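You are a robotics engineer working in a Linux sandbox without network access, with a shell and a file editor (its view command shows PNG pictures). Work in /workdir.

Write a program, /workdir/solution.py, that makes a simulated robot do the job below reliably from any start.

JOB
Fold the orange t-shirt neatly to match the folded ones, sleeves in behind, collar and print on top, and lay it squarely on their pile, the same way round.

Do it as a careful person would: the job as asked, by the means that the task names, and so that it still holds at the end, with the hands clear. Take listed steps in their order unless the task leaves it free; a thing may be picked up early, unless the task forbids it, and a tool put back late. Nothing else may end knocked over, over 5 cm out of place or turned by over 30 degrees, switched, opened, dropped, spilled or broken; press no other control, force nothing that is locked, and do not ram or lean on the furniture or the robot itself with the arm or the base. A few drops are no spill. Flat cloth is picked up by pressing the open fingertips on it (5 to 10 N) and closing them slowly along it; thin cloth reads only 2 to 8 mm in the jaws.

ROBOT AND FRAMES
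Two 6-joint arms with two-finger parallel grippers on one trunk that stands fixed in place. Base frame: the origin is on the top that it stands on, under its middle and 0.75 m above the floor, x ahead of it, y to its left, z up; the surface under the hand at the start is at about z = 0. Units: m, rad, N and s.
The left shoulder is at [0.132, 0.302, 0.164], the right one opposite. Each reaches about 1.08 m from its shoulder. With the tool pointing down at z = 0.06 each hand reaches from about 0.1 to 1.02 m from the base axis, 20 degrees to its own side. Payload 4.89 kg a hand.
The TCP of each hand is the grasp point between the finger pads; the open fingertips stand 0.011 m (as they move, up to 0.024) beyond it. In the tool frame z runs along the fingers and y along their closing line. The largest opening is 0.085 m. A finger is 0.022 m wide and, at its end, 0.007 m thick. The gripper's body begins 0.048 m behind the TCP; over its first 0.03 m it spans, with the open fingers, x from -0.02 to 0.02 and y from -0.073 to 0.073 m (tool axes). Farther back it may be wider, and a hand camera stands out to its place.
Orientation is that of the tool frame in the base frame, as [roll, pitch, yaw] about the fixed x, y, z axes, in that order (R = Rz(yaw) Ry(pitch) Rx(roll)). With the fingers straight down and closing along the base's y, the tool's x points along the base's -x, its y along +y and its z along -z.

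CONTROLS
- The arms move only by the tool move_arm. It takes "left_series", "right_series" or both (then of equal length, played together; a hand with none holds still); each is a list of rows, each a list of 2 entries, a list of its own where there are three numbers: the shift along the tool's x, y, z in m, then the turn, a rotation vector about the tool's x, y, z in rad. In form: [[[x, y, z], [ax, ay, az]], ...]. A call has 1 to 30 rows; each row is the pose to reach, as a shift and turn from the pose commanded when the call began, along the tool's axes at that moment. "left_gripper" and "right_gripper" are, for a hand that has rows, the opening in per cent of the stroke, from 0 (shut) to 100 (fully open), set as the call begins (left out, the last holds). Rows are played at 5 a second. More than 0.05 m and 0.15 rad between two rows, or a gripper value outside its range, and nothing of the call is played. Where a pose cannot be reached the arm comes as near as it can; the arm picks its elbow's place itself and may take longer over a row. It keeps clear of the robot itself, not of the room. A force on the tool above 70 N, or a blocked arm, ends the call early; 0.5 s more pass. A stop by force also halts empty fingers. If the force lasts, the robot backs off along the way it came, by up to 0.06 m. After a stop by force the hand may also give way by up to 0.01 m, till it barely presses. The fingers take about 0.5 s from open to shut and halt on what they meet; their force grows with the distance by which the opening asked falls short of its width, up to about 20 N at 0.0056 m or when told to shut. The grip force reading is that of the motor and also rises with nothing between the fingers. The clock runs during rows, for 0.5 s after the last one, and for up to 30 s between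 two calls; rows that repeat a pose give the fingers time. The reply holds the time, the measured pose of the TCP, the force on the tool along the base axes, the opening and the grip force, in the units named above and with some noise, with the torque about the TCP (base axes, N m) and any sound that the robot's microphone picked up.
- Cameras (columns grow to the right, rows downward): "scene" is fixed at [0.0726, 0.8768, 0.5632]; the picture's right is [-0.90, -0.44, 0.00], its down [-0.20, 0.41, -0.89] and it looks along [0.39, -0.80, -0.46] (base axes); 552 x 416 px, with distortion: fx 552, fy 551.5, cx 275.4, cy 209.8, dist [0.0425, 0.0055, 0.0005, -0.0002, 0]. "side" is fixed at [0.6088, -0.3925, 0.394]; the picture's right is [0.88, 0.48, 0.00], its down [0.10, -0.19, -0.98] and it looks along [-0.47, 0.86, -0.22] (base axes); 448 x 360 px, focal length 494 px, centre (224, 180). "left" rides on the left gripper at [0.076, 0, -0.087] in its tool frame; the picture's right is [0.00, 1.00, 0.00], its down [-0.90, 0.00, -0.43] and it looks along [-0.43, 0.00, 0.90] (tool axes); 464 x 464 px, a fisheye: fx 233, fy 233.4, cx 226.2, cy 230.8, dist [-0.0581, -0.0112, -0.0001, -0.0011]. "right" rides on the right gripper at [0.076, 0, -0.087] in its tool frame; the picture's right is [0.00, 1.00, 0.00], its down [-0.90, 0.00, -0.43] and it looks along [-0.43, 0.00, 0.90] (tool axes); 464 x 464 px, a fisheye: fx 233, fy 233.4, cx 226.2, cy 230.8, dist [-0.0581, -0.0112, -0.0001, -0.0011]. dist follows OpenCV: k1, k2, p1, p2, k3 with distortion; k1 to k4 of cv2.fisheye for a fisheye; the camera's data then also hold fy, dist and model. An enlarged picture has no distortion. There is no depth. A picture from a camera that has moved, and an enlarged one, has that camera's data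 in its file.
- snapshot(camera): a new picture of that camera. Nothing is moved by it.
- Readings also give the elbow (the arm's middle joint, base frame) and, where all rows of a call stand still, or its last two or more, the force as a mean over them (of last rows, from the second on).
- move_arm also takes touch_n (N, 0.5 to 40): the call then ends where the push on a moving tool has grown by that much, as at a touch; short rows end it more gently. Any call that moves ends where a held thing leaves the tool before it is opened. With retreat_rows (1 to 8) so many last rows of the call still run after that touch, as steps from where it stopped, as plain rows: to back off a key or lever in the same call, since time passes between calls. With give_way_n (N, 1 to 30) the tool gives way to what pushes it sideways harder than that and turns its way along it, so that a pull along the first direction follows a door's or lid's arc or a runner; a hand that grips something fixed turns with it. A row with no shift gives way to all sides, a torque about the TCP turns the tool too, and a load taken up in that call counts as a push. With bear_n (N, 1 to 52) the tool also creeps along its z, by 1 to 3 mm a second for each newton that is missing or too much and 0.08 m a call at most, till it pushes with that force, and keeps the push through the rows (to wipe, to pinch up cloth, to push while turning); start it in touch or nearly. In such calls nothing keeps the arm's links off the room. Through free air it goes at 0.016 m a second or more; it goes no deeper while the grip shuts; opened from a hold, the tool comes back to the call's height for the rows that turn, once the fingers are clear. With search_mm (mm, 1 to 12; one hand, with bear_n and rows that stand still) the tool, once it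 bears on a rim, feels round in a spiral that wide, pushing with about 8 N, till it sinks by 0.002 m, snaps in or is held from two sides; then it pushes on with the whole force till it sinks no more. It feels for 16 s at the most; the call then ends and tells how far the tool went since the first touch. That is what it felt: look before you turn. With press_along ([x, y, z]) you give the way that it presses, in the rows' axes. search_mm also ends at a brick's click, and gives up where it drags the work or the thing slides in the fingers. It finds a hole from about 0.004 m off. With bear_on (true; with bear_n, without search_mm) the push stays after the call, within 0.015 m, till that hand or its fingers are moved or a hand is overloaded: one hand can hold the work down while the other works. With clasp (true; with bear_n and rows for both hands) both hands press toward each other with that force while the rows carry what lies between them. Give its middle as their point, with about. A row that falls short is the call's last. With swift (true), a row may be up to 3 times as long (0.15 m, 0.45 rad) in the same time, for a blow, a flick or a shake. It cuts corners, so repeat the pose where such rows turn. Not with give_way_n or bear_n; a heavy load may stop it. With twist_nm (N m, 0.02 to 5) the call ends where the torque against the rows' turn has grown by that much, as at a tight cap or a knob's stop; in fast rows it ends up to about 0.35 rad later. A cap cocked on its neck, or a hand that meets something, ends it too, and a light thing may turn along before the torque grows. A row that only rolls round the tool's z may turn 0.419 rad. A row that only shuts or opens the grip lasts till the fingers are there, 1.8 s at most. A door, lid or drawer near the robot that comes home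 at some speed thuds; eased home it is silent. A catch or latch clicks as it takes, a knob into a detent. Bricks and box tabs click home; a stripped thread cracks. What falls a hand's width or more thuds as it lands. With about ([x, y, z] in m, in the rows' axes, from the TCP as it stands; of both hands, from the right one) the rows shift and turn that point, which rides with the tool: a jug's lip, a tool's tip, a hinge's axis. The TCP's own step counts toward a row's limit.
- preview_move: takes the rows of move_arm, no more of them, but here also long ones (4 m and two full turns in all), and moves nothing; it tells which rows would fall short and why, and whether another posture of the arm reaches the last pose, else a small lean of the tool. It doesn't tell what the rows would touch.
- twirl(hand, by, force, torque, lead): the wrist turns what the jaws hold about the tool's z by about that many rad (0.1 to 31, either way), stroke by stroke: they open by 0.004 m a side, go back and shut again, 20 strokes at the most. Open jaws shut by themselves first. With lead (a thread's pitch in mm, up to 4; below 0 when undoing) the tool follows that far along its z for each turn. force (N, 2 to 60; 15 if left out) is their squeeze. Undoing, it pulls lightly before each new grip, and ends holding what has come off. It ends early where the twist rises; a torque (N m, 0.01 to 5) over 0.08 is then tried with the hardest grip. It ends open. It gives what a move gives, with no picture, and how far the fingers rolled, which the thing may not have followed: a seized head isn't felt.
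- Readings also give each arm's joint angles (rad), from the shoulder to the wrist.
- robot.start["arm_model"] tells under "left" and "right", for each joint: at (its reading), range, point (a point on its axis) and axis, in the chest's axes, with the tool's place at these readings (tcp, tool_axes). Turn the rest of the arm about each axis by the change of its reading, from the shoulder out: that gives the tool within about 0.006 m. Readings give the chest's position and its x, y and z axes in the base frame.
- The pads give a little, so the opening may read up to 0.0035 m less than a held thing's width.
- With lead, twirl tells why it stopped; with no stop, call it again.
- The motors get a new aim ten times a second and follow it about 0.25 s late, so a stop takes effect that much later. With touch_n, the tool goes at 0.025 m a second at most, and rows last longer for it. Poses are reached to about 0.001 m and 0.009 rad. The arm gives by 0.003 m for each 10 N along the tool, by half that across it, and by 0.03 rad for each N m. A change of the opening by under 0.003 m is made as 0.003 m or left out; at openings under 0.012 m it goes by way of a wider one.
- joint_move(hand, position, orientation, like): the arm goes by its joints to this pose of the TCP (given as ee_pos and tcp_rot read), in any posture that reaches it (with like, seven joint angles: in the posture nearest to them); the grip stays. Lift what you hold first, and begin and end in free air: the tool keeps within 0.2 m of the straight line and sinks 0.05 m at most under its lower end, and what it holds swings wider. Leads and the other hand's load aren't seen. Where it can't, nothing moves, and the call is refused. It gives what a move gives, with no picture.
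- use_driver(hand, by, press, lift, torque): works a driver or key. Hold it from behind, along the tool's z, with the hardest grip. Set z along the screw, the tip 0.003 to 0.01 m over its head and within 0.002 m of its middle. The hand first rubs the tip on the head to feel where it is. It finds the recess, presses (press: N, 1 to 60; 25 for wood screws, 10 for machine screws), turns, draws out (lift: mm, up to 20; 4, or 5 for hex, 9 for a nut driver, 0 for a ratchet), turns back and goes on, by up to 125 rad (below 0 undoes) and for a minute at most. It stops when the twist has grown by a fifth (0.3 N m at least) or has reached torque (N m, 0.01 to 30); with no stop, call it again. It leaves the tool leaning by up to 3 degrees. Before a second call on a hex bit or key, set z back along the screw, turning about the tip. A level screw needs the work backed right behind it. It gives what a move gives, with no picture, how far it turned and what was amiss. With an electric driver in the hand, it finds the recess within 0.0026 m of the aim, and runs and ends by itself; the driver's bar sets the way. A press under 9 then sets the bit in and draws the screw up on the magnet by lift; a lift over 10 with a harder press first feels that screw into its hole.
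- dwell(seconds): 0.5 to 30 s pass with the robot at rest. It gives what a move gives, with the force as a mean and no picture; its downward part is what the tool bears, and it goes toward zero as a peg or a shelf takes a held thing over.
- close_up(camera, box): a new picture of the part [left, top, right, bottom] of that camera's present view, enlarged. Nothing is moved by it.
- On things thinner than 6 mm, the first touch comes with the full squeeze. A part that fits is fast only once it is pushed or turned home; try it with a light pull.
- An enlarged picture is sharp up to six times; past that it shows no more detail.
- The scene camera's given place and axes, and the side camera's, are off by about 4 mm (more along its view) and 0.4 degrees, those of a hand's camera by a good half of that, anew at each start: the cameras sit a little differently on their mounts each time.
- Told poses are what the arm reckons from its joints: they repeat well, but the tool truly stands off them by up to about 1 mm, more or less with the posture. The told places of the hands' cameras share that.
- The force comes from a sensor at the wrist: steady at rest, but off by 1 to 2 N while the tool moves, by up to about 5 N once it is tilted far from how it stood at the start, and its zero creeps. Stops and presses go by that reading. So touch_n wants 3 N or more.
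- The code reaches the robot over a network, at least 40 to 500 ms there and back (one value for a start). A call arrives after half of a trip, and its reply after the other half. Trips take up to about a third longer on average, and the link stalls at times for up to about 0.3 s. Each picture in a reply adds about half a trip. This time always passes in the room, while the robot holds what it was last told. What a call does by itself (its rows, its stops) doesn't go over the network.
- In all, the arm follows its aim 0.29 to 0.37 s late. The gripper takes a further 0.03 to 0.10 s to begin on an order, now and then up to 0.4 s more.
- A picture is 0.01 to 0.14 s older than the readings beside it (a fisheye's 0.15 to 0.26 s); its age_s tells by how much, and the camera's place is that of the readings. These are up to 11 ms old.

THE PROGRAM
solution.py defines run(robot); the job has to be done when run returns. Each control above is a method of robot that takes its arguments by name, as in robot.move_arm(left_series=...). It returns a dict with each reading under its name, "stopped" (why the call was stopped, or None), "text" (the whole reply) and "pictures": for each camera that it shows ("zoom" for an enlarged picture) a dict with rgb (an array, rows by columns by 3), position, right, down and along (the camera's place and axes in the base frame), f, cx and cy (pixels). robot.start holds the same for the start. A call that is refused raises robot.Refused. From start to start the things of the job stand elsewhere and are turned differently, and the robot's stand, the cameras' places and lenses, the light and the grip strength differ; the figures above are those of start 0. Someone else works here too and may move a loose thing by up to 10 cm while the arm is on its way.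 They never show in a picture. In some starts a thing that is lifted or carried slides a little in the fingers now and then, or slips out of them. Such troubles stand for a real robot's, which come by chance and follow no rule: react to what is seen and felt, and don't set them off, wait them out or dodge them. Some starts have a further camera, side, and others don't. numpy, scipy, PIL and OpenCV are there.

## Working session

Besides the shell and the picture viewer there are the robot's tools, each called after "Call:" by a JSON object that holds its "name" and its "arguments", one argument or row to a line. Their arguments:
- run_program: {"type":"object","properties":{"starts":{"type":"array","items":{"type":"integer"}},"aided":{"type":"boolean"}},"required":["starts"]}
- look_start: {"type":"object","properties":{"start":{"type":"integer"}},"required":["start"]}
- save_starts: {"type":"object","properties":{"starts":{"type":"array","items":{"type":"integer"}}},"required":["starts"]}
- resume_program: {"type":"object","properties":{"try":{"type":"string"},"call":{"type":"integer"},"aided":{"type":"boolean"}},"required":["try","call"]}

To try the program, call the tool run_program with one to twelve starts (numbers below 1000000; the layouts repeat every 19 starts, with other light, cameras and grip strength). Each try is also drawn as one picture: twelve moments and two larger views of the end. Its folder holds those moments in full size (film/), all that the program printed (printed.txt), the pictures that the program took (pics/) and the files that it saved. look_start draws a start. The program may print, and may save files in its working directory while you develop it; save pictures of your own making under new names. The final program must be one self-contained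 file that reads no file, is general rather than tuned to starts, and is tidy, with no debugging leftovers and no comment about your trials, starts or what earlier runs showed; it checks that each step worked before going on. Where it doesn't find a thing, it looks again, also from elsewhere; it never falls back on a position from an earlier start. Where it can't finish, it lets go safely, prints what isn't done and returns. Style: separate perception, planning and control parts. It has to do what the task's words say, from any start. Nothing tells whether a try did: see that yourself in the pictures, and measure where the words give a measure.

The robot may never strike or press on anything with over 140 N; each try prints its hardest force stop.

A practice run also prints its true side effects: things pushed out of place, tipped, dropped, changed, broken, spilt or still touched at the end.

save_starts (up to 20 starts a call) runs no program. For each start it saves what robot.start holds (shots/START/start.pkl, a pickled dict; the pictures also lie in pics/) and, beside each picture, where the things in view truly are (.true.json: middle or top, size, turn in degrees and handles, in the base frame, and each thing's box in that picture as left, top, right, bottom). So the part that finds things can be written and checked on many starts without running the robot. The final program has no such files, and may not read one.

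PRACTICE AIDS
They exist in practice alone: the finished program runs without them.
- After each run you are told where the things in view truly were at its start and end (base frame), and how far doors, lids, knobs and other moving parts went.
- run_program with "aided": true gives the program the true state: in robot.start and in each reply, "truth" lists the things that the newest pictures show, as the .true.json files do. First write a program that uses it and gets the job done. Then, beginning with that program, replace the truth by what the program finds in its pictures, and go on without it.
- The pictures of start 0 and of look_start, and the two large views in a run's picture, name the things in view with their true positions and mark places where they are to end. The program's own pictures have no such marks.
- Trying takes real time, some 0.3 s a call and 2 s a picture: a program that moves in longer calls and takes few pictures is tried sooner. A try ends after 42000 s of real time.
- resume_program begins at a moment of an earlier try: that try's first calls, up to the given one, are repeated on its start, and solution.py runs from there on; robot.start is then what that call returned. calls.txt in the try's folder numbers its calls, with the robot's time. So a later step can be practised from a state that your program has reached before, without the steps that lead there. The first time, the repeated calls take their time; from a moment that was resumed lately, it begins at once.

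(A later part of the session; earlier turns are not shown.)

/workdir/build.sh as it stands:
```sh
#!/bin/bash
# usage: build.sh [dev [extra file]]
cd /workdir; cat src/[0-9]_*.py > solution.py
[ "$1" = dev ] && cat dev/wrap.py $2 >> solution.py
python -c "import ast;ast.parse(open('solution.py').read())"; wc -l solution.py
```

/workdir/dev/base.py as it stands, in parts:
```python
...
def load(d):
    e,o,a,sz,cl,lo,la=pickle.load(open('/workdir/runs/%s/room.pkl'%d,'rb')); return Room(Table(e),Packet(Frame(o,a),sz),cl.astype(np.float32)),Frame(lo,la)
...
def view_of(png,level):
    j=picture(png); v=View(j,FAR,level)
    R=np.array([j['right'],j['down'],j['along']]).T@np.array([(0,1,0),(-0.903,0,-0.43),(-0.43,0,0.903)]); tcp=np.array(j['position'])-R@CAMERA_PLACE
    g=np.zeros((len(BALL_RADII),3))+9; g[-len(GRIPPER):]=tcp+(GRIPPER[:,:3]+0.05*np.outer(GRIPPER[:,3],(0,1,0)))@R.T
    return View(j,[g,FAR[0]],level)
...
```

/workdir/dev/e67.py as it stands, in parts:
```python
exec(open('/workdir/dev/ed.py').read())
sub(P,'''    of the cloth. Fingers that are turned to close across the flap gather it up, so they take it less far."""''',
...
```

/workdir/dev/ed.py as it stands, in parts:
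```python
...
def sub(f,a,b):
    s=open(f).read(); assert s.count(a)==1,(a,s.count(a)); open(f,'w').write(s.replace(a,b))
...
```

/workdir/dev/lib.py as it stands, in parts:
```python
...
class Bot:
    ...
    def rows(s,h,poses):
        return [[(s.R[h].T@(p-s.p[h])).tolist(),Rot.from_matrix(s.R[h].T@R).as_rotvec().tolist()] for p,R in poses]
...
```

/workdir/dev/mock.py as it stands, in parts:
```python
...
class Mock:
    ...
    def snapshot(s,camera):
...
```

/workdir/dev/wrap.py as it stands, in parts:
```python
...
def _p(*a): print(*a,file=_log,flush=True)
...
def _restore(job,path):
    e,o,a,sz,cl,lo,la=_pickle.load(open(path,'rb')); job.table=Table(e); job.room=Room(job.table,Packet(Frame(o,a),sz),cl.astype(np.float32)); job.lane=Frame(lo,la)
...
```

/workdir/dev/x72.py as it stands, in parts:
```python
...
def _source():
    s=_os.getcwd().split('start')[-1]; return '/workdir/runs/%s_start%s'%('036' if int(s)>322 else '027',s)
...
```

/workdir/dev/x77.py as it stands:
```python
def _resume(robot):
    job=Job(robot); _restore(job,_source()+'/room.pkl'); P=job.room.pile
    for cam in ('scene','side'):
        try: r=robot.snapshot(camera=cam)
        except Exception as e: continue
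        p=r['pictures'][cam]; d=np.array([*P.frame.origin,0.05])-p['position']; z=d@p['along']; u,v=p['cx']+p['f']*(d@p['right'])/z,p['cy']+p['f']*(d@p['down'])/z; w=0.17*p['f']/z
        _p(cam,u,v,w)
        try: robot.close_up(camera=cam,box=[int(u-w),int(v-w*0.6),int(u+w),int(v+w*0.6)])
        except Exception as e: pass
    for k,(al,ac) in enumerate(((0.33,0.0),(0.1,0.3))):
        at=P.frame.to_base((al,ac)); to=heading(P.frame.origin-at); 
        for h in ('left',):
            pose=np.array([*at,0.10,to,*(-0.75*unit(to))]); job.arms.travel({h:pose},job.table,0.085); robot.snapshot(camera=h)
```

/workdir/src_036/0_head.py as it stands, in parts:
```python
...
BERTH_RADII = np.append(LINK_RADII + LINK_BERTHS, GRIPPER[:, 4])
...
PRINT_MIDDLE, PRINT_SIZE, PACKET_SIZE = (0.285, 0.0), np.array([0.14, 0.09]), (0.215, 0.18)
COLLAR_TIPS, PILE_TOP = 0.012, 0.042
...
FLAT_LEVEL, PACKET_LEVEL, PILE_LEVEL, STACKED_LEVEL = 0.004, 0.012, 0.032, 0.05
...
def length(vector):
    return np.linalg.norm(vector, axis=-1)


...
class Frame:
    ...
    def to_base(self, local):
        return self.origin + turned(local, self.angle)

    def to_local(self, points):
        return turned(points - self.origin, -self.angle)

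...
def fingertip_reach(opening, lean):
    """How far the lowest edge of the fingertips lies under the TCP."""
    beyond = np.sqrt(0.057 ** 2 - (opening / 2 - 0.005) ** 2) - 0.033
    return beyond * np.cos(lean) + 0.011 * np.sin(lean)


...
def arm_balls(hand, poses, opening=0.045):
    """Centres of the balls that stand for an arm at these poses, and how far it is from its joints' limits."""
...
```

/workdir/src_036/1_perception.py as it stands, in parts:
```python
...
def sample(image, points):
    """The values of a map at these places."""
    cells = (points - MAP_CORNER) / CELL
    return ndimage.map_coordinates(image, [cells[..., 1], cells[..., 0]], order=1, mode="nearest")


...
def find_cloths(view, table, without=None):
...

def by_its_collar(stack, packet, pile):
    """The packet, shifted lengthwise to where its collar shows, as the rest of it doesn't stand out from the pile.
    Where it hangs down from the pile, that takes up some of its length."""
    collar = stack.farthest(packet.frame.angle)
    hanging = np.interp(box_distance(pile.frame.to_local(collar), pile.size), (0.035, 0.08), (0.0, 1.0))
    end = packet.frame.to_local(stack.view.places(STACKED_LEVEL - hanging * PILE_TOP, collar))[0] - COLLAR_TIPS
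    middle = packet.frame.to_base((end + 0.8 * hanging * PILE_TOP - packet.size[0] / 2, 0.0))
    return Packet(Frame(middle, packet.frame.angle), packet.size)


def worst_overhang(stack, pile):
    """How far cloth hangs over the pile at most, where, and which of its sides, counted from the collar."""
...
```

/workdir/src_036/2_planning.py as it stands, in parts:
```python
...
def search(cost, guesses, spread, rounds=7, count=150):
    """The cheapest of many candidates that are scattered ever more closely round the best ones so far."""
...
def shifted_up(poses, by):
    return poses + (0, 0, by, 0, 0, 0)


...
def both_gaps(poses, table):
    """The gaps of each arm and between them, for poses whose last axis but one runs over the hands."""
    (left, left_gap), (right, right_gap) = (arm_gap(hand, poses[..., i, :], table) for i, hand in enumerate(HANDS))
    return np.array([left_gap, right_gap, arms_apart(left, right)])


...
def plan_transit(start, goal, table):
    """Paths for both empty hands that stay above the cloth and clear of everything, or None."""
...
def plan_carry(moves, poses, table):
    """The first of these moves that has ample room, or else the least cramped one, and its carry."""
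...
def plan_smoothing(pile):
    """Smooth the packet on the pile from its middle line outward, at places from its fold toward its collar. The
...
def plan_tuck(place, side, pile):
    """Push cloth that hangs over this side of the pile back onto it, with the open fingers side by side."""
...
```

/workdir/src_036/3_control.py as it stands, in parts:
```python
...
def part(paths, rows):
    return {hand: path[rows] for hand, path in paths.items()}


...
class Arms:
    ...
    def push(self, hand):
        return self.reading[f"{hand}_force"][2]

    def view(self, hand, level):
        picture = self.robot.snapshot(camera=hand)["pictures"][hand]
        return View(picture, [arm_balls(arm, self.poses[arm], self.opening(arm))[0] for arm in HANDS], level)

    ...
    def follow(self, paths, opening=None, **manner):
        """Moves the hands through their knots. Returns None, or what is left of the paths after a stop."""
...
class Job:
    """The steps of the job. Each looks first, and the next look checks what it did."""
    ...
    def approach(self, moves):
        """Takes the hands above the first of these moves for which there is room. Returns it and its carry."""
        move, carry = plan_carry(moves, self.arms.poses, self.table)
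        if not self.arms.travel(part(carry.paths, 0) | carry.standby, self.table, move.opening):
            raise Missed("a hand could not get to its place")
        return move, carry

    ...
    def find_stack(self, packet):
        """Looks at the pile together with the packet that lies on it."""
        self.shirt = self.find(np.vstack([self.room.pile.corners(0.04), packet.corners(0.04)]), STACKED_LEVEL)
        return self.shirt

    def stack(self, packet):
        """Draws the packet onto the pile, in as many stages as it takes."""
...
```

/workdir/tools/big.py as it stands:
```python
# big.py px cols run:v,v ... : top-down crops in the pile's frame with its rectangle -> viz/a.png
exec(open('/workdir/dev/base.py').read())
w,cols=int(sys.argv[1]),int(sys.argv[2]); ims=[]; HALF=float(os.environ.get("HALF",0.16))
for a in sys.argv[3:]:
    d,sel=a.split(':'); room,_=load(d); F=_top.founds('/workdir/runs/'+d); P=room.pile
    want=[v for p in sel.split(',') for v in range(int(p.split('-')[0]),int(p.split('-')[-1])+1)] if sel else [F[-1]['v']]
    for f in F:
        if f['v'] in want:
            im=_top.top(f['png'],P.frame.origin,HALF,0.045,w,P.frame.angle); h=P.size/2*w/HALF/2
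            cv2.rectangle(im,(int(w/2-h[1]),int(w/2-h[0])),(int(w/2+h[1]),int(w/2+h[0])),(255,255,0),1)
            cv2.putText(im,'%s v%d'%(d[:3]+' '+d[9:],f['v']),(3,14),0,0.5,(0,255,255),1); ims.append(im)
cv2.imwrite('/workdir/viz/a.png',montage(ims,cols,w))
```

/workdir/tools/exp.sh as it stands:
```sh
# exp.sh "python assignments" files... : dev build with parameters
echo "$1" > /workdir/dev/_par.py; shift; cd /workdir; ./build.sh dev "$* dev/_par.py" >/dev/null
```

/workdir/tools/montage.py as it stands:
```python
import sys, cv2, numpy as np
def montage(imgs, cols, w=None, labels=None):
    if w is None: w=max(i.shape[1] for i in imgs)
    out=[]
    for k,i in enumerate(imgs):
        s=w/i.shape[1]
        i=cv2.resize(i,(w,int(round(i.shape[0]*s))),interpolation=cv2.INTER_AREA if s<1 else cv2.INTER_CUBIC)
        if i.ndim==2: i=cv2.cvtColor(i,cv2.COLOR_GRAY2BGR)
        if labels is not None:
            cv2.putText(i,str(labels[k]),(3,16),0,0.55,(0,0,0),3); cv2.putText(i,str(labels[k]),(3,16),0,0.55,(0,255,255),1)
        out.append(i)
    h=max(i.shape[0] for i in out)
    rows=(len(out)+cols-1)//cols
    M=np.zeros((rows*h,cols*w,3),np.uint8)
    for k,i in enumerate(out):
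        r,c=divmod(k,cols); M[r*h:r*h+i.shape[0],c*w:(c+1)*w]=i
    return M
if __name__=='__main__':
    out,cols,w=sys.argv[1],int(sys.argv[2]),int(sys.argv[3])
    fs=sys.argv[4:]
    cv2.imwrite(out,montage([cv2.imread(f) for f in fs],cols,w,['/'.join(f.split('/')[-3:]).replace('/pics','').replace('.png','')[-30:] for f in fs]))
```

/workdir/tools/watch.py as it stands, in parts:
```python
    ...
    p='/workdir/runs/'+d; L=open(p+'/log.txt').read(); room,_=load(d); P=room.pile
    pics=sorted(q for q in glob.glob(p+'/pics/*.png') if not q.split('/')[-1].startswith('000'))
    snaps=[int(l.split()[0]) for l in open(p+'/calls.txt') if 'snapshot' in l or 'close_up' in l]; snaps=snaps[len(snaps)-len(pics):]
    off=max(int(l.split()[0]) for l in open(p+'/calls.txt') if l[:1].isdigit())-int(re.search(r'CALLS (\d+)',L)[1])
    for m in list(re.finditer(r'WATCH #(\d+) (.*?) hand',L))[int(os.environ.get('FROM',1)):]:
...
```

View /workdir/viz/a.png

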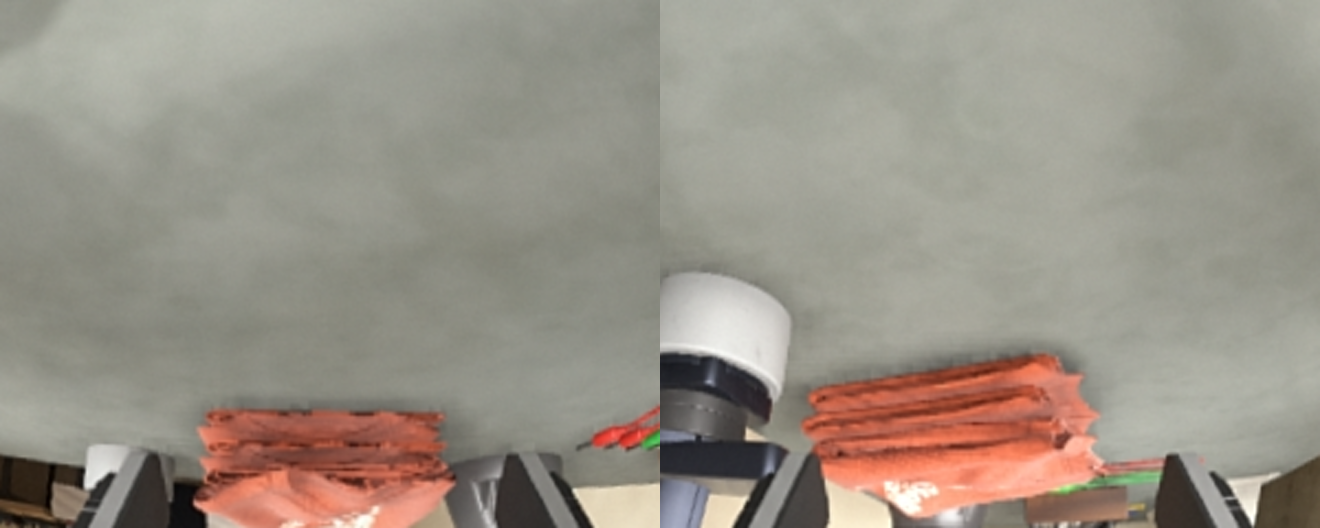

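```bash
cd /workdir; python3 -c "
import cv2,numpy as np
p='runs/043_start339/pics/'
a=cv2.imread(p+'126_left.png'); b=cv2.imread(p+'133_left.png'); s=cv2.imread(p+'123_scene.png')
f=lambda im:cv2.resize(im[::-1,::-1],None,fx=4.5,fy=4.5,interpolation=cv2.INTER_CUBIC)
o=np.hstack([f(a[225:335,150:305]),f(b[210:320,135:290])]); cv2.imwrite('viz/a.png',o)"
```

```text
(no output)
```

View /workdir/viz/a.png

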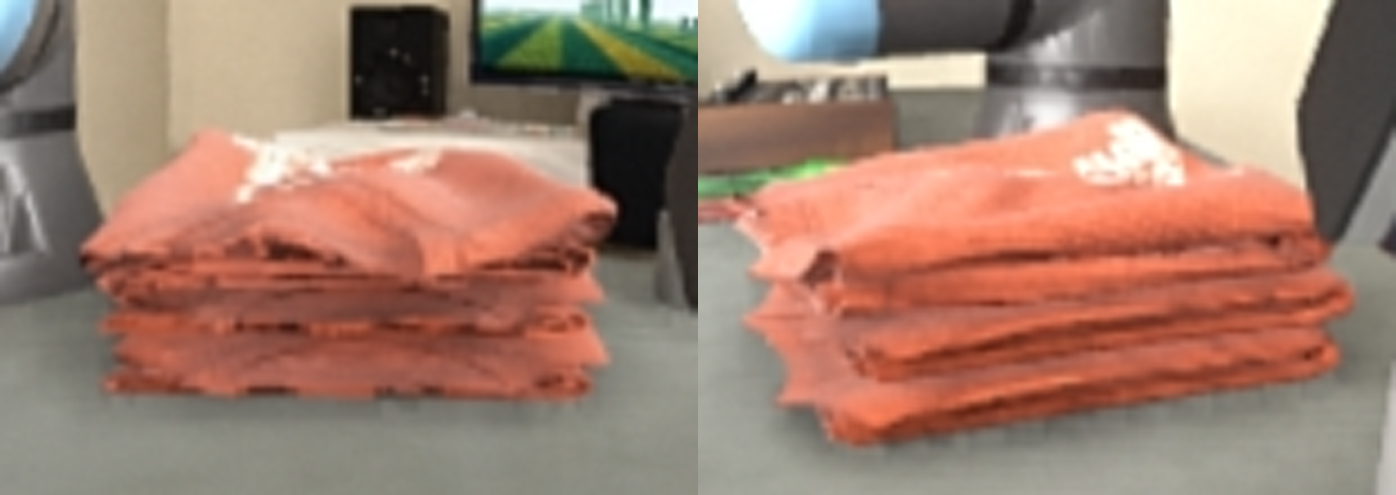

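```bash
cd /workdir; cat > dev/x78.py <<'E'
def _top(arms,h,tag):
    r=arms.robot.snapshot(camera=h); t=[t for t in r['truth'] if t['name']=='orange t-shirt']
    if t: _p('TOP',tag,'%.3f'%(t[0]['top_z']-0.042),t[0]['centre'],[q['centre'] for q in r['truth'] if 'folded' in q['name']])
def _resume(robot):
    job=Job(robot); _restore(job,_source()+'/room.pkl'); P=job.room.pile; a=job.arms
    m,c=job.approach([plan_smoothing(P)]); h,p=next(iter(c.paths.items())); _top(a,h,'start')
    for o,depth,alongs,acr in _PATS:
        for al in alongs:
            q=p[2].copy(); q[:2]=P.frame.to_base((al,acr)); q[2]=PILE_TOP+depth+fingertip_reach(o,0)
            a.follow({h:[shifted_up(q,b) for b in (0.05,0.025,0.01,0,0)]},o); f=a.push(h); a.follow({h:[shifted_up(q,b) for b in (0.01,0.05)]}); _top(a,h,'o %.3f d %.3f al %.3f F %.1f'%(o,depth,al,f))
    worst_overhang(job.find_stack(P),P)
E
bash tools/exp.sh "_PATS=[(0.085,0.006,(-0.08,-0.055,-0.03,0.0,0.04),0.0),(0.05,0.006,(-0.07,-0.035,0.0),0.0),(0.085,0.006,(-0.07,-0.03),0.02),(0.085,0.006,(-0.07,-0.03),-0.02)]" dev/x72.py dev/x78.py
```

```text
(no output)
```

Call:
{"name": "resume_program", "arguments": {
  "try": "041_start339",
  "call": 97,
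  "aided": true
}}

```text
start 339: the program ran to its end; ended at 245 s after 40 calls; force stops 0; side effects: none; picture: runs/044_start339/film.png
truly, at the start (base frame, m): orange t-shirt middle [0.318, 0.357, 0.034], its own corners (two of the hem, then the upper outer ends) [[0.397, 0.371, 0.001], [0.327, 0.351, 0.001], [0.253, 0.445, 0.001], [0.379, 0.303, 0.001]], the middle of its top edge [0.236, 0.358, 0.01], 18% lying open; window handle middle [0.779, 0.006, 0.377], turned to 0.0 degrees (shut 0.0, open 90.0)
truly, at the end (base frame, m): orange t-shirt middle [0.127, -0.186, 0.053], its own corners (two of the hem, then the upper outer ends) [[0.208, -0.139, 0.05], [0.227, -0.183, 0.056], [0.142, -0.203, 0.056], [0.173, -0.196, 0.05]], the middle of its top edge [0.231, -0.179, 0.06], 26% lying open; folded orange t-shirt middle [0.123, -0.184, 0.031], turned -76.0 degrees; folded orange t-shirt middle [0.136, -0.174, 0.01], turned -78.0 degrees; synthesizer level knob middle [0.308, -0.814, 0.064], turned to 135.0 degrees (shut 0.0, open 270.0); synthesizer decay knob middle [0.308, -0.758, 0.064], turned to 135.0 degrees (shut 0.0, open 270.0); red plug middle [0.212, -0.441, 0.007], turned 90.0 degrees; synthesizer speed knob middle [0.308, -0.702, 0.064], turned to 135.0 degrees (shut 0.0, open 270.0); red plug middle [0.212, -0.483, 0.007], turned 90.0 degrees; patch synthesizer middle [0.252, -0.73, 0.029], turned -90.0 degrees; red patch lead middle [0.341, -0.462, 0.003]
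truly, parts that move: window handle turns from 0 (shut) to 90 (open) degrees: 0 at the start, 0 to 0 on the way, 0 at the end; synthesizer level knob turns from 0 (shut) to 270 (open) degrees: 135 at the start, 135 to 135 on the way, 135 at the end; synthesizer decay knob turns from 0 (shut) to 270 (open) degrees: 135 at the start, 135 to 135 on the way, 135 at the end; synthesizer speed knob turns from 0 (shut) to 270 (open) degrees: 135 at the start, 135 to 135 on the way, 135 at the end
401 s real, t=245
```

```bash
cd /workdir; export OMP_NUM_THREADS=1 OPENBLAS_NUM_THREADS=1; grep -h "TOP\|OVER\|Trace\|TRUTH" runs/044_*/log.txt | cut -c1-200; python3 tools/big.py 420 2 041_start339: 044_start339:
```

```text
TOP start 0.043 [0.127, -0.185, 0.055] [[0.123, -0.184, 0.031], [0.136, -0.174, 0.01]]
TOP o 0.085 d 0.006 al -0.080 F 7.5 0.033 [0.127, -0.185, 0.054] [[0.123, -0.184, 0.031], [0.136, -0.174, 0.01]]
TOP o 0.085 d 0.006 al -0.055 F 6.8 0.033 [0.127, -0.185, 0.054] [[0.123, -0.184, 0.031], [0.136, -0.174, 0.01]]
TOP o 0.085 d 0.006 al -0.030 F 6.5 0.033 [0.127, -0.185, 0.053] [[0.123, -0.184, 0.031], [0.136, -0.174, 0.01]]
TOP o 0.085 d 0.006 al 0.000 F 6.4 0.033 [0.127, -0.185, 0.053] [[0.123, -0.184, 0.031], [0.136, -0.174, 0.01]]
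TOP o 0.085 d 0.006 al 0.040 F 7.1 0.033 [0.127, -0.185, 0.053] [[0.123, -0.184, 0.031], [0.136, -0.174, 0.01]]
TOP o 0.050 d 0.006 al -0.070 F 5.7 0.034 [0.127, -0.186, 0.053] [[0.123, -0.184, 0.031], [0.136, -0.174, 0.01]]
TOP o 0.050 d 0.006 al -0.035 F 5.9 0.034 [0.127, -0.185, 0.053] [[0.123, -0.184, 0.031], [0.136, -0.174, 0.01]]
TOP o 0.050 d 0.006 al 0.000 F 7.5 0.034 [0.127, -0.186, 0.053] [[0.123, -0.184, 0.031], [0.136, -0.174, 0.01]]
TOP o 0.085 d 0.006 al -0.070 F 7.4 0.034 [0.127, -0.186, 0.053] [[0.123, -0.184, 0.031], [0.136, -0.174, 0.01]]
TOP o 0.085 d 0.006 al -0.030 F 6.5 0.034 [0.127, -0.186, 0.053] [[0.123, -0.184, 0.031], [0.136, -0.174, 0.01]]
TOP o 0.085 d 0.006 al -0.070 F 5.4 0.032 [0.127, -0.186, 0.053] [[0.123, -0.184, 0.031], [0.136, -0.174, 0.01]]
TOP o 0.085 d 0.006 al -0.030 F 6.7 0.032 [0.127, -0.186, 0.053] [[0.123, -0.184, 0.031], [0.136, -0.174, 0.01]]
TRUTH c [0.127, -0.186, 0.053] own [[0.208, -0.139, 0.05], [0.227, -0.183, 0.056], [0.142, -0.203, 0.056], [0.173, -0.196, 0.05]] neck [0.231, -0.179, 0.06] open 0.26 top 0.074
OVER 0.013 side 1 at [0.1, 0.101]
```

```bash
cd /workdir; sed -n '153,175p' runs/036_start336/log.txt | cut -c1-420; cat runs/036_start336/printed.txt; cat dev/ed.py; cat dev/mock.py | head -120
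```

```text
  transit cpu 1.2
  #94 t=228.7 (12s) n=12 left_gripper=58.8 l [0.318, -0.185, 0.419] o=0.0499 F=[-0.3, -0.3, 0.1] r [0.063, -0.239, 0.336] o=0.0506 F=[-0.3, -0.7, -0.4] 
FOUND v11 #95 c=[0.136, -0.217] area=0.042 span=0.267 unseen=0.00 white=1133
TRUTH c [0.133, -0.226, 0.053] own [[0.235, -0.237, 0.051], [0.203, -0.285, 0.057], [0.125, -0.25, 0.051], [0.15, -0.209, 0.047]] neck [0.215, -0.281, 0.062] open 0.27 top 0.082
PILE {'centre': [0.135, -0.206, 0.031]}
PILE {'centre': [0.141, -0.206, 0.01]}
OVER 0.033 side 3 at [0.076, -0.122]
STEP plan_tuck after #95 t=229
CARRY cost 0.2 gap 0.030 cpu 0.1 l [0.146, -0.366] yaw -109 lean [0.03, 0.09]
  #96 t=232.4 (10s) n=14 left_gripper=70.6 l [0.193, -0.316, 0.225] o=0.0602 F=[-0.6, -0.7, 1.0] r [0.092, -0.081, 0.396] o=0.0605 F=[0.0, 0.0, 0.1] STOP stopped in row 12 (left hand): the arm was blocked (arm near the other arm); the commanded pose is now the mea
TROUBLE in travel : a hand was stopped on its way
  #97 t=233.6 (3s) n=1 left_gripper=58.8 l [0.193, -0.316, 0.226] o=0.0499 F=[-0.7, -0.5, 1.4] r [0.092, -0.082, 0.396] o=0.0506 F=[-0.1, -0.2, 0.0] 
  #98 t=234.6 (2s) n=1 l [0.193, -0.316, 0.226] o=0.0499 F=[-0.8, -0.9, 1.5] r [0.092, -0.082, 0.396] o=0.0506 F=[-0.1, 0.0, -0.1] 
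CALLS 98
Not done: the shirt does not lie squarely on the pile.
3267 s real, t=235
H,V,P,C='/workdir/src/0_head.py','/workdir/src/1_perception.py','/workdir/src/2_planning.py','/workdir/src/3_control.py'
def sub(f,a,b):
    s=open(f).read(); assert s.count(a)==1,(a,s.count(a)); open(f,'w').write(s.replace(a,b))
def block(f,first,until,new):
    s=open(f).read(); assert s.count(first)==1,(first,s.count(first)); i=s.index(first); j=s.index(until,i+1) if until else len(s); open(f,'w').write(s[:i]+new+s[j:])
import sys,os,pickle,numpy as np,cv2,time
from scipy.spatial.transform import Rotation as Rot
i=int(sys.argv[1]); SLIP=[int(x) for x in sys.argv[2:]]
os.makedirs('/tmp/mock_start%d'%i,exist_ok=True); os.chdir('/tmp/mock_start%d'%i)
S={}; exec(open('/workdir/solution.py').read(),S)
start=pickle.load(open('/workdir/shots/%d/start.pkl'%i,'rb')); edges,po,pa,ps,cl,hc=pickle.load(open('/workdir/dev/rooms.pkl','rb'))[i]
MAP,Frame=S['MAP'],S['Frame']; T=S['Table'](edges)
class Mock:
    class Refused(Exception): pass
    def __init__(s):
        s.start=start; s.t=0; s.stage=0; s.o={h:0.085 for h in('left','right')}; s.shut=0; s.nc=0
        s.p={h:np.array(start[h+'_ee_pos']) for h in s.o}; s.R={h:Rot.from_euler('xyz',start[h+'_tcp_rot']).as_matrix() for h in s.o}; s.yaw={h:0. for h in s.o}
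    def reply(s,stopped=None):
        r={'t':s.t,'text':'','stopped':stopped}
        for h in s.o:
            r|={h+'_ee_pos':s.p[h].tolist(),h+'_tcp_rot':Rot.from_matrix(s.R[h]).as_euler('xyz').tolist(),h+'_opening':s.o[h],h+'_force':[0,0,0],h+'_joint angles':[0]*6+[S['SIDE'][h]*s.yaw[h]]}
        return r
    def move_arm(s,**k):
        stop=None; hs=[h for h in s.o if h+'_series' in k]; n=len(k[hs[0]+'_series']); assert 1<=n<=30
        if s.shut and n>6:
            s.nc+=1
            if s.nc in SLIP: n=n//2; stop='the held thing left the tool'
        if 'touch_n' in k: n=max(1,n-1); stop='the force on the tool changed by as much as was asked'
        for h in hs:
            rows=np.array(k[h+'_series']); a=np.concatenate([np.zeros((1,2,3)),rows]); assert np.isfinite(a).all()
            assert np.linalg.norm(np.diff(a[:,0],axis=0),axis=1).max()<=(0.15 if k.get('swift') else 0.05); Rs=Rot.from_rotvec(a[:,1]); assert (Rs[:-1].inv()*Rs[1:]).magnitude().max()<=0.15
            for j in range(1,n+1):
                y=np.arctan2(*-(s.R[h]@Rs[j].as_matrix())[1::-1,0]); s.yaw[h]+=S['wrap'](y-s.yaw[h])
            s.p[h]=s.p[h]+s.R[h]@rows[n-1,0]; s.R[h]=s.R[h]@Rs[n].as_matrix()
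            if h+'_gripper' in k:
                g=k[h+'_gripper']; assert 0<=g<=100; s.o[h]=max(0.003,g*0.00085)
                if g==0: s.shut=1
                elif s.shut==1: s.shut=0; s.stage+=1; s.rel=(s.p[h].copy(),s.yaw[h])
                elif s.shut==2: s.shut=0
        if stop and 'left the' in stop: s.o[hs[0]]=0; s.shut=2 if s.stage==5 else 1
        s.t+=0.2*n+0.7; return s.reply(stop)
    def texture(s):
        im=np.zeros((700,700,3),np.uint8)+np.uint8([90,48,25]); im[T.inside(MAP,0.13)>0]=(200,195,195); im[T.inside(MAP)>0]=(128,132,125)
        def poly(F,P,c=(200,85,55)): cv2.fillPoly(im,[np.round((F.to_base(np.array(P,float))-S['MAP_CORNER'])/0.002).astype(np.int32)],c)
        def box(F,a,b,w,c=(200,85,55)): poly(F,[(a,w),(b,w),(b,-w),(a,-w)],c)
        def packet(F): box(F,-0.11,0.11,0.09); box(F,-0.08,0.02,0.03,(240,240,240))
        packet(Frame(po,pa)); L=S['_job'][0].lane; k=s.stage
        up=[(0,0.155),(0.255,0.16),(0.27,0.17),(0.3,0.21),(0.36,0.2),(0.403,0.125),(0.435,0.055)]; fo=[(0,0.088),(0.418,0.088),(0.435,0.055)]
        def mir(P): return [(a,-b) for a,b in P[::-1]]
        if k==0: F=Frame(hc,1.7); poly(F,0.082*S['unit'](np.arange(20)*np.pi/10)); box(F,0,0.125,0.03)
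        if k==1: poly(L,[(0.12,0.11),(0.3,0.08),(0.42,0),(0.3,-0.08),(0.12,-0.11)])
        if k==2: poly(L,[(0.08,0.155),(0.33,0.16),(0.37,0.19),(0.37,-0.19),(0.33,-0.16),(0.08,-0.155)])
        if k==3: poly(L,up+mir(up))
        if k==4: poly(L,fo+mir(up))
        if k==5: poly(L,fo+mir(fo))
        if k==6: packet(Frame(L.to_base((0.105,0)),L.angle+np.pi))
        if k>=7 and s.rel[0][2]<0.07:
            a=s.rel[1]+np.pi/2; a+=np.pi*(np.cos(a-pa)<0); packet(Frame(s.rel[0][:2]+0.1*S['unit'](a),a))
        return im
    def snapshot(s,camera):
        h=camera if camera in s.o else 'left'; c0=start['pictures'][h]; R0=Rot.from_euler('xyz',start[h+'_tcp_rot']).as_matrix(); M=s.R[h]@R0.T; c=dict(c0)
        c['position']=s.p[h]+M@(np.array(c0['position'])-start[h+'_ee_pos'])
        for k in('right','down','along'): c[k]=M@c0[k]
        u,v=np.meshgrid(np.arange(464),np.arange(464)); x,y=(u-c['cx'])/c['f'],(v-c['cy'])/c['fy']; r=np.hypot(x,y)+1e-9
        A=np.linspace(0,1.25,200); a=np.interp(r,A*np.polyval([*c['dist'][::-1],1],A**2),A)
        d=np.dstack([np.sin(a)*x/r,np.sin(a)*y/r,np.cos(a)])@np.array([c['right'],c['down'],c['along']])
        P=c['position'][:2]+d[...,:2]*((0.01-c['position'][2])/np.minimum(d[...,2],-0.01))[...,None]; q=((P-S['MAP_CORNER'])/0.002).astype(np.float32)
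        c['rgb']=cv2.remap(s.texture(),q[...,0],q[...,1],1,borderMode=cv2.BORDER_REPLICATE)
        return s.reply()|{'pictures':{camera:c}}
S['run'](Mock())
```

```bash
cd /workdir; export OMP_NUM_THREADS=1 OPENBLAS_NUM_THREADS=1; grep -ho "STOP .*" runs/*/log.txt | sed 's/row [0-9]*//; s/(left hand)\|(right hand)//; s/[0-9.]* N/N/' | cut -c1-90 | sort | uniq -c | sort -rn | head; grep -l "near the other\|near its\|near the" runs/0[2-4]*/log.txt | tr '\n' ' '; grep -ho "NOTE .*" runs/027*/log.txt runs/036*/log.txt | cut -c1-140 | sed 's/[0-9.]\+/N/g' | sort | uniq -c | sort -rn | head
cat > dev/t79.py <<'E'
exec(open('/workdir/dev/base.py').read())
room,_=load('036_start336'); j=json.load(open(sorted(glob.glob('/workdir/runs/036_start336/pics/*_right.json'))[-1]))
print([l for l in open('/workdir/runs/036_start336/log.txt') if l.startswith('  view')][-1])
start={'left':np.array([0.318,-0.185,0.42,np.radians(-199),0,0]),'right':np.array(eval(re.findall(r'view right (\[.*?\])',open('/workdir/runs/036_start336/log.txt').read())[-1]))}
m,c=plan_carry([plan_tuck(room.pile.frame.to_base((0.076,-0.122)),3,room.pile)],start,room.table); print(c.standby,c.paths['left'][0])
P=plan_transit(start,part(c.paths,0)|c.standby,room.table); rows=np.stack([P['left'],P['right']],1); print(np.hstack([rows[:,0,:4],rows[:,1,:4],both_gaps(rows,room.table).T]))
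a,b=arm_balls('left',rows[-3,0])[0],arm_balls('right',rows[-3,1])[0]; d=length(a[:,None]-b)-BERTH_RADII[:,None]-BERTH_RADII; print(np.unravel_index(d.argmin(),d.shape))
E
python3 dev/t79.py
```

```text
    105 STOP stopped in  : the force on the tool changed by as much as was asked; the commanded po
      8 STOP stopped in  : the held thing left the tool; the commanded pose is now the measured on
      4 STOP stopped in  : the arm was blocked (arm near the other arm); the commanded pose is now
      2 STOP stopped in  : the arm was blocked (forearm on something outside); the commanded pose 
      1 STOP stopped in  : the force on the tool passed its limit at N (the readings are from afte
      1 STOP stopped in  : the arm was blocked; the commanded pose is now the measured oneNOTE the
runs/023_start258/log.txt runs/036_start336/log.txt      14 NOTE right hand out of reach, approached as far as the arm can: row N (row N: the arm would meet the robot's body; short by N m and N
      1 NOTE right hand out of reach, approached as far as the arm can: row N (row N: joint N at its end (N is at the shoulder); short by N m 
  view right [0.06, -0.24, 0.34, 3.59, -0.06, 0.06] cpu 0.1

{'right': array([ 0.103, -0.025,  0.42 ,  3.453,  0.   ,  0.   ])} [ 0.146 -0.367  0.154 -1.904  0.033  0.094]
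[[ 0.318 -0.185  0.42  -3.473  0.06  -0.24   0.34   3.59   0.081  0.052  0.139]
 [ 0.318 -0.185  0.42  -3.473  0.06  -0.24   0.34   3.59   0.081  0.052  0.139]
 [ 0.304 -0.2    0.398 -3.342  0.064 -0.222  0.347  3.579  0.102  0.06   0.116]
 [ 0.289 -0.215  0.376 -3.212  0.067 -0.204  0.353  3.567  0.111  0.067  0.096]
 [ 0.275 -0.23   0.354 -3.081  0.071 -0.186  0.36   3.556  0.119  0.073  0.078]
 [ 0.261 -0.246  0.331 -2.95   0.074 -0.168  0.367  3.544  0.125  0.078  0.046]
 [ 0.246 -0.261  0.309 -2.82   0.078 -0.15   0.373  3.533  0.119  0.083  0.022]
 [ 0.232 -0.276  0.287 -2.689  0.081 -0.132  0.38   3.522  0.111  0.087  0.012]
 [ 0.217 -0.291  0.265 -2.558  0.085 -0.114  0.387  3.51   0.102  0.091  0.019]
 [ 0.203 -0.306  0.243 -2.427  0.088 -0.096  0.393  3.499  0.092  0.095  0.003]
 [ 0.189 -0.321  0.221 -2.297  0.092 -0.078  0.4    3.487  0.082  0.098 -0.008]
 [ 0.174 -0.336  0.199 -2.166  0.095 -0.06   0.407  3.476  0.07   0.101 -0.017]
 [ 0.16  -0.352  0.176 -2.035  0.099 -0.043  0.413  3.464  0.058  0.105 -0.014]
 [ 0.146 -0.367  0.154 -1.904  0.103 -0.025  0.42   3.453  0.045  0.108 -0.022]]
(np.int64(24), np.int64(51))
```

```bash
cd /workdir; export OMP_NUM_THREADS=1 OPENBLAS_NUM_THREADS=1; cat > /tmp/e.py <<'E'
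exec(open('/workdir/dev/ed.py').read())
sub(V,'''def by_its_collar(''','''def tail_offset(view, table, pile):
    """How far the end of a packet that is being drawn over the pile's collar lies to the left of the pile's middle
    line. It goes by the side nearer to the camera, unless that is hidden, and is zero where neither side shows."""
    cloths = find_cloths(view, table)
    if not cloths:
        return 0.0
    outline = pile.frame.to_local(min(cloths, key=lambda cloth: length(cloth.centre - pile.frame.origin)).outline)
    tail = outline[(outline[:, 0] > max(outline[:, 0].max() - 0.06, pile.size[0] / 2 + 0.03))]
    near = np.sign(pile.frame.to_local(view.camera[:2])[1])
    for side in (near, -near) if len(tail) > 40 else ():
        edge = tail[side * tail[:, 1] > (side * tail[:, 1]).max() - 0.012]
        if sample(view.seen.astype(np.float32), pile.frame.to_base(edge + (0.0, 0.008 * side))).mean() > 0.7:
            return np.median(edge[:, 1]) - side * (PACKET_SIZE[1] / 2 - 0.002)
    return 0.0


def by_its_collar(''')
E
python3 /tmp/e.py; cat > dev/t80.py <<'E'
exec(open('/workdir/dev/base.py').read())
for d in sys.argv[1:]:
    p='/workdir/runs/'+d; L=open(p+'/log.txt').read(); room,_=load(d); P=room.pile
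    pics=sorted(q for q in glob.glob(p+'/pics/*.png') if not q.split('/')[-1].startswith('000'))
    snaps=[int(l.split()[0]) for l in open(p+'/calls.txt') if 'snapshot' in l or 'close_up' in l]; snaps=snaps[len(snaps)-len(pics):]
    off=max(int(l.split()[0]) for l in open(p+'/calls.txt') if l[:1].isdigit())-int(re.search(r'CALLS (\d+)',L)[1])
    for m in re.finditer(r'WATCH #(\d+) rest (\S+) hand.* hem (\[.*?\]) (\[.*?\]) neck (\[.*?\])',L):
        if not 0.03<float(m[2])<0.24: continue
        v=view_of(pics[snaps.index(int(m[1])+off)],PACKET_LEVEL)
        print(d[9:],m[2],'meas %+.3f hem %+.3f neck %+.3f cam'%(tail_offset(v,room.table,P),(eval(m[3])[1]+eval(m[4])[1])/2,eval(m[5])[1]),P.frame.to_local(v.camera[:2]))
E
python3 dev/t80.py 037_start339 038_start336 039_start325 040_start338 041_start339 042_start339
```

```text
339 0.218 meas -0.035 hem -0.034 neck -0.054 cam [0.132 0.068]
339 0.170 meas -0.031 hem -0.030 neck -0.051 cam [0.09  0.077]
339 0.097 meas -0.030 hem -0.028 neck -0.049 cam [0.017 0.075]
339 0.048 meas -0.033 hem -0.028 neck -0.053 cam [-0.032  0.075]
336 0.219 meas -0.040 hem -0.037 neck -0.045 cam [0.098 0.023]
336 0.146 meas -0.042 hem -0.043 neck -0.053 cam [0.061 0.069]
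336 0.097 meas -0.035 hem -0.034 neck -0.042 cam [0.019 0.079]
336 0.049 meas -0.026 hem -0.021 neck -0.030 cam [-0.03   0.076]
325 0.218 meas -0.042 hem -0.042 neck -0.046 cam [ 0.143 -0.106]
325 0.169 meas -0.044 hem -0.043 neck -0.052 cam [ 0.09  -0.098]
325 0.099 meas -0.033 hem -0.035 neck -0.052 cam [ 0.022 -0.095]
325 0.051 meas +0.035 hem -0.029 neck -0.044 cam [-0.028 -0.098]
338 0.207 meas -0.050 hem -0.052 neck -0.052 cam [ 0.11  -0.123]
338 0.159 meas -0.046 hem -0.048 neck -0.054 cam [ 0.064 -0.085]
338 0.091 meas -0.027 hem -0.028 neck -0.037 cam [ 0.009 -0.089]
338 0.046 meas +0.012 hem -0.030 neck -0.039 cam [-0.03  -0.063]
339 0.090 meas -0.004 hem -0.008 neck -0.023 cam [-0.016  0.071]
339 0.040 meas +0.010 hem +0.004 neck -0.017 cam [-0.066  0.072]
339 0.090 meas +0.001 hem -0.001 neck -0.019 cam [0.009 0.11 ]
339 0.040 meas +0.011 hem +0.010 neck -0.011 cam [-0.041  0.11 ]
```

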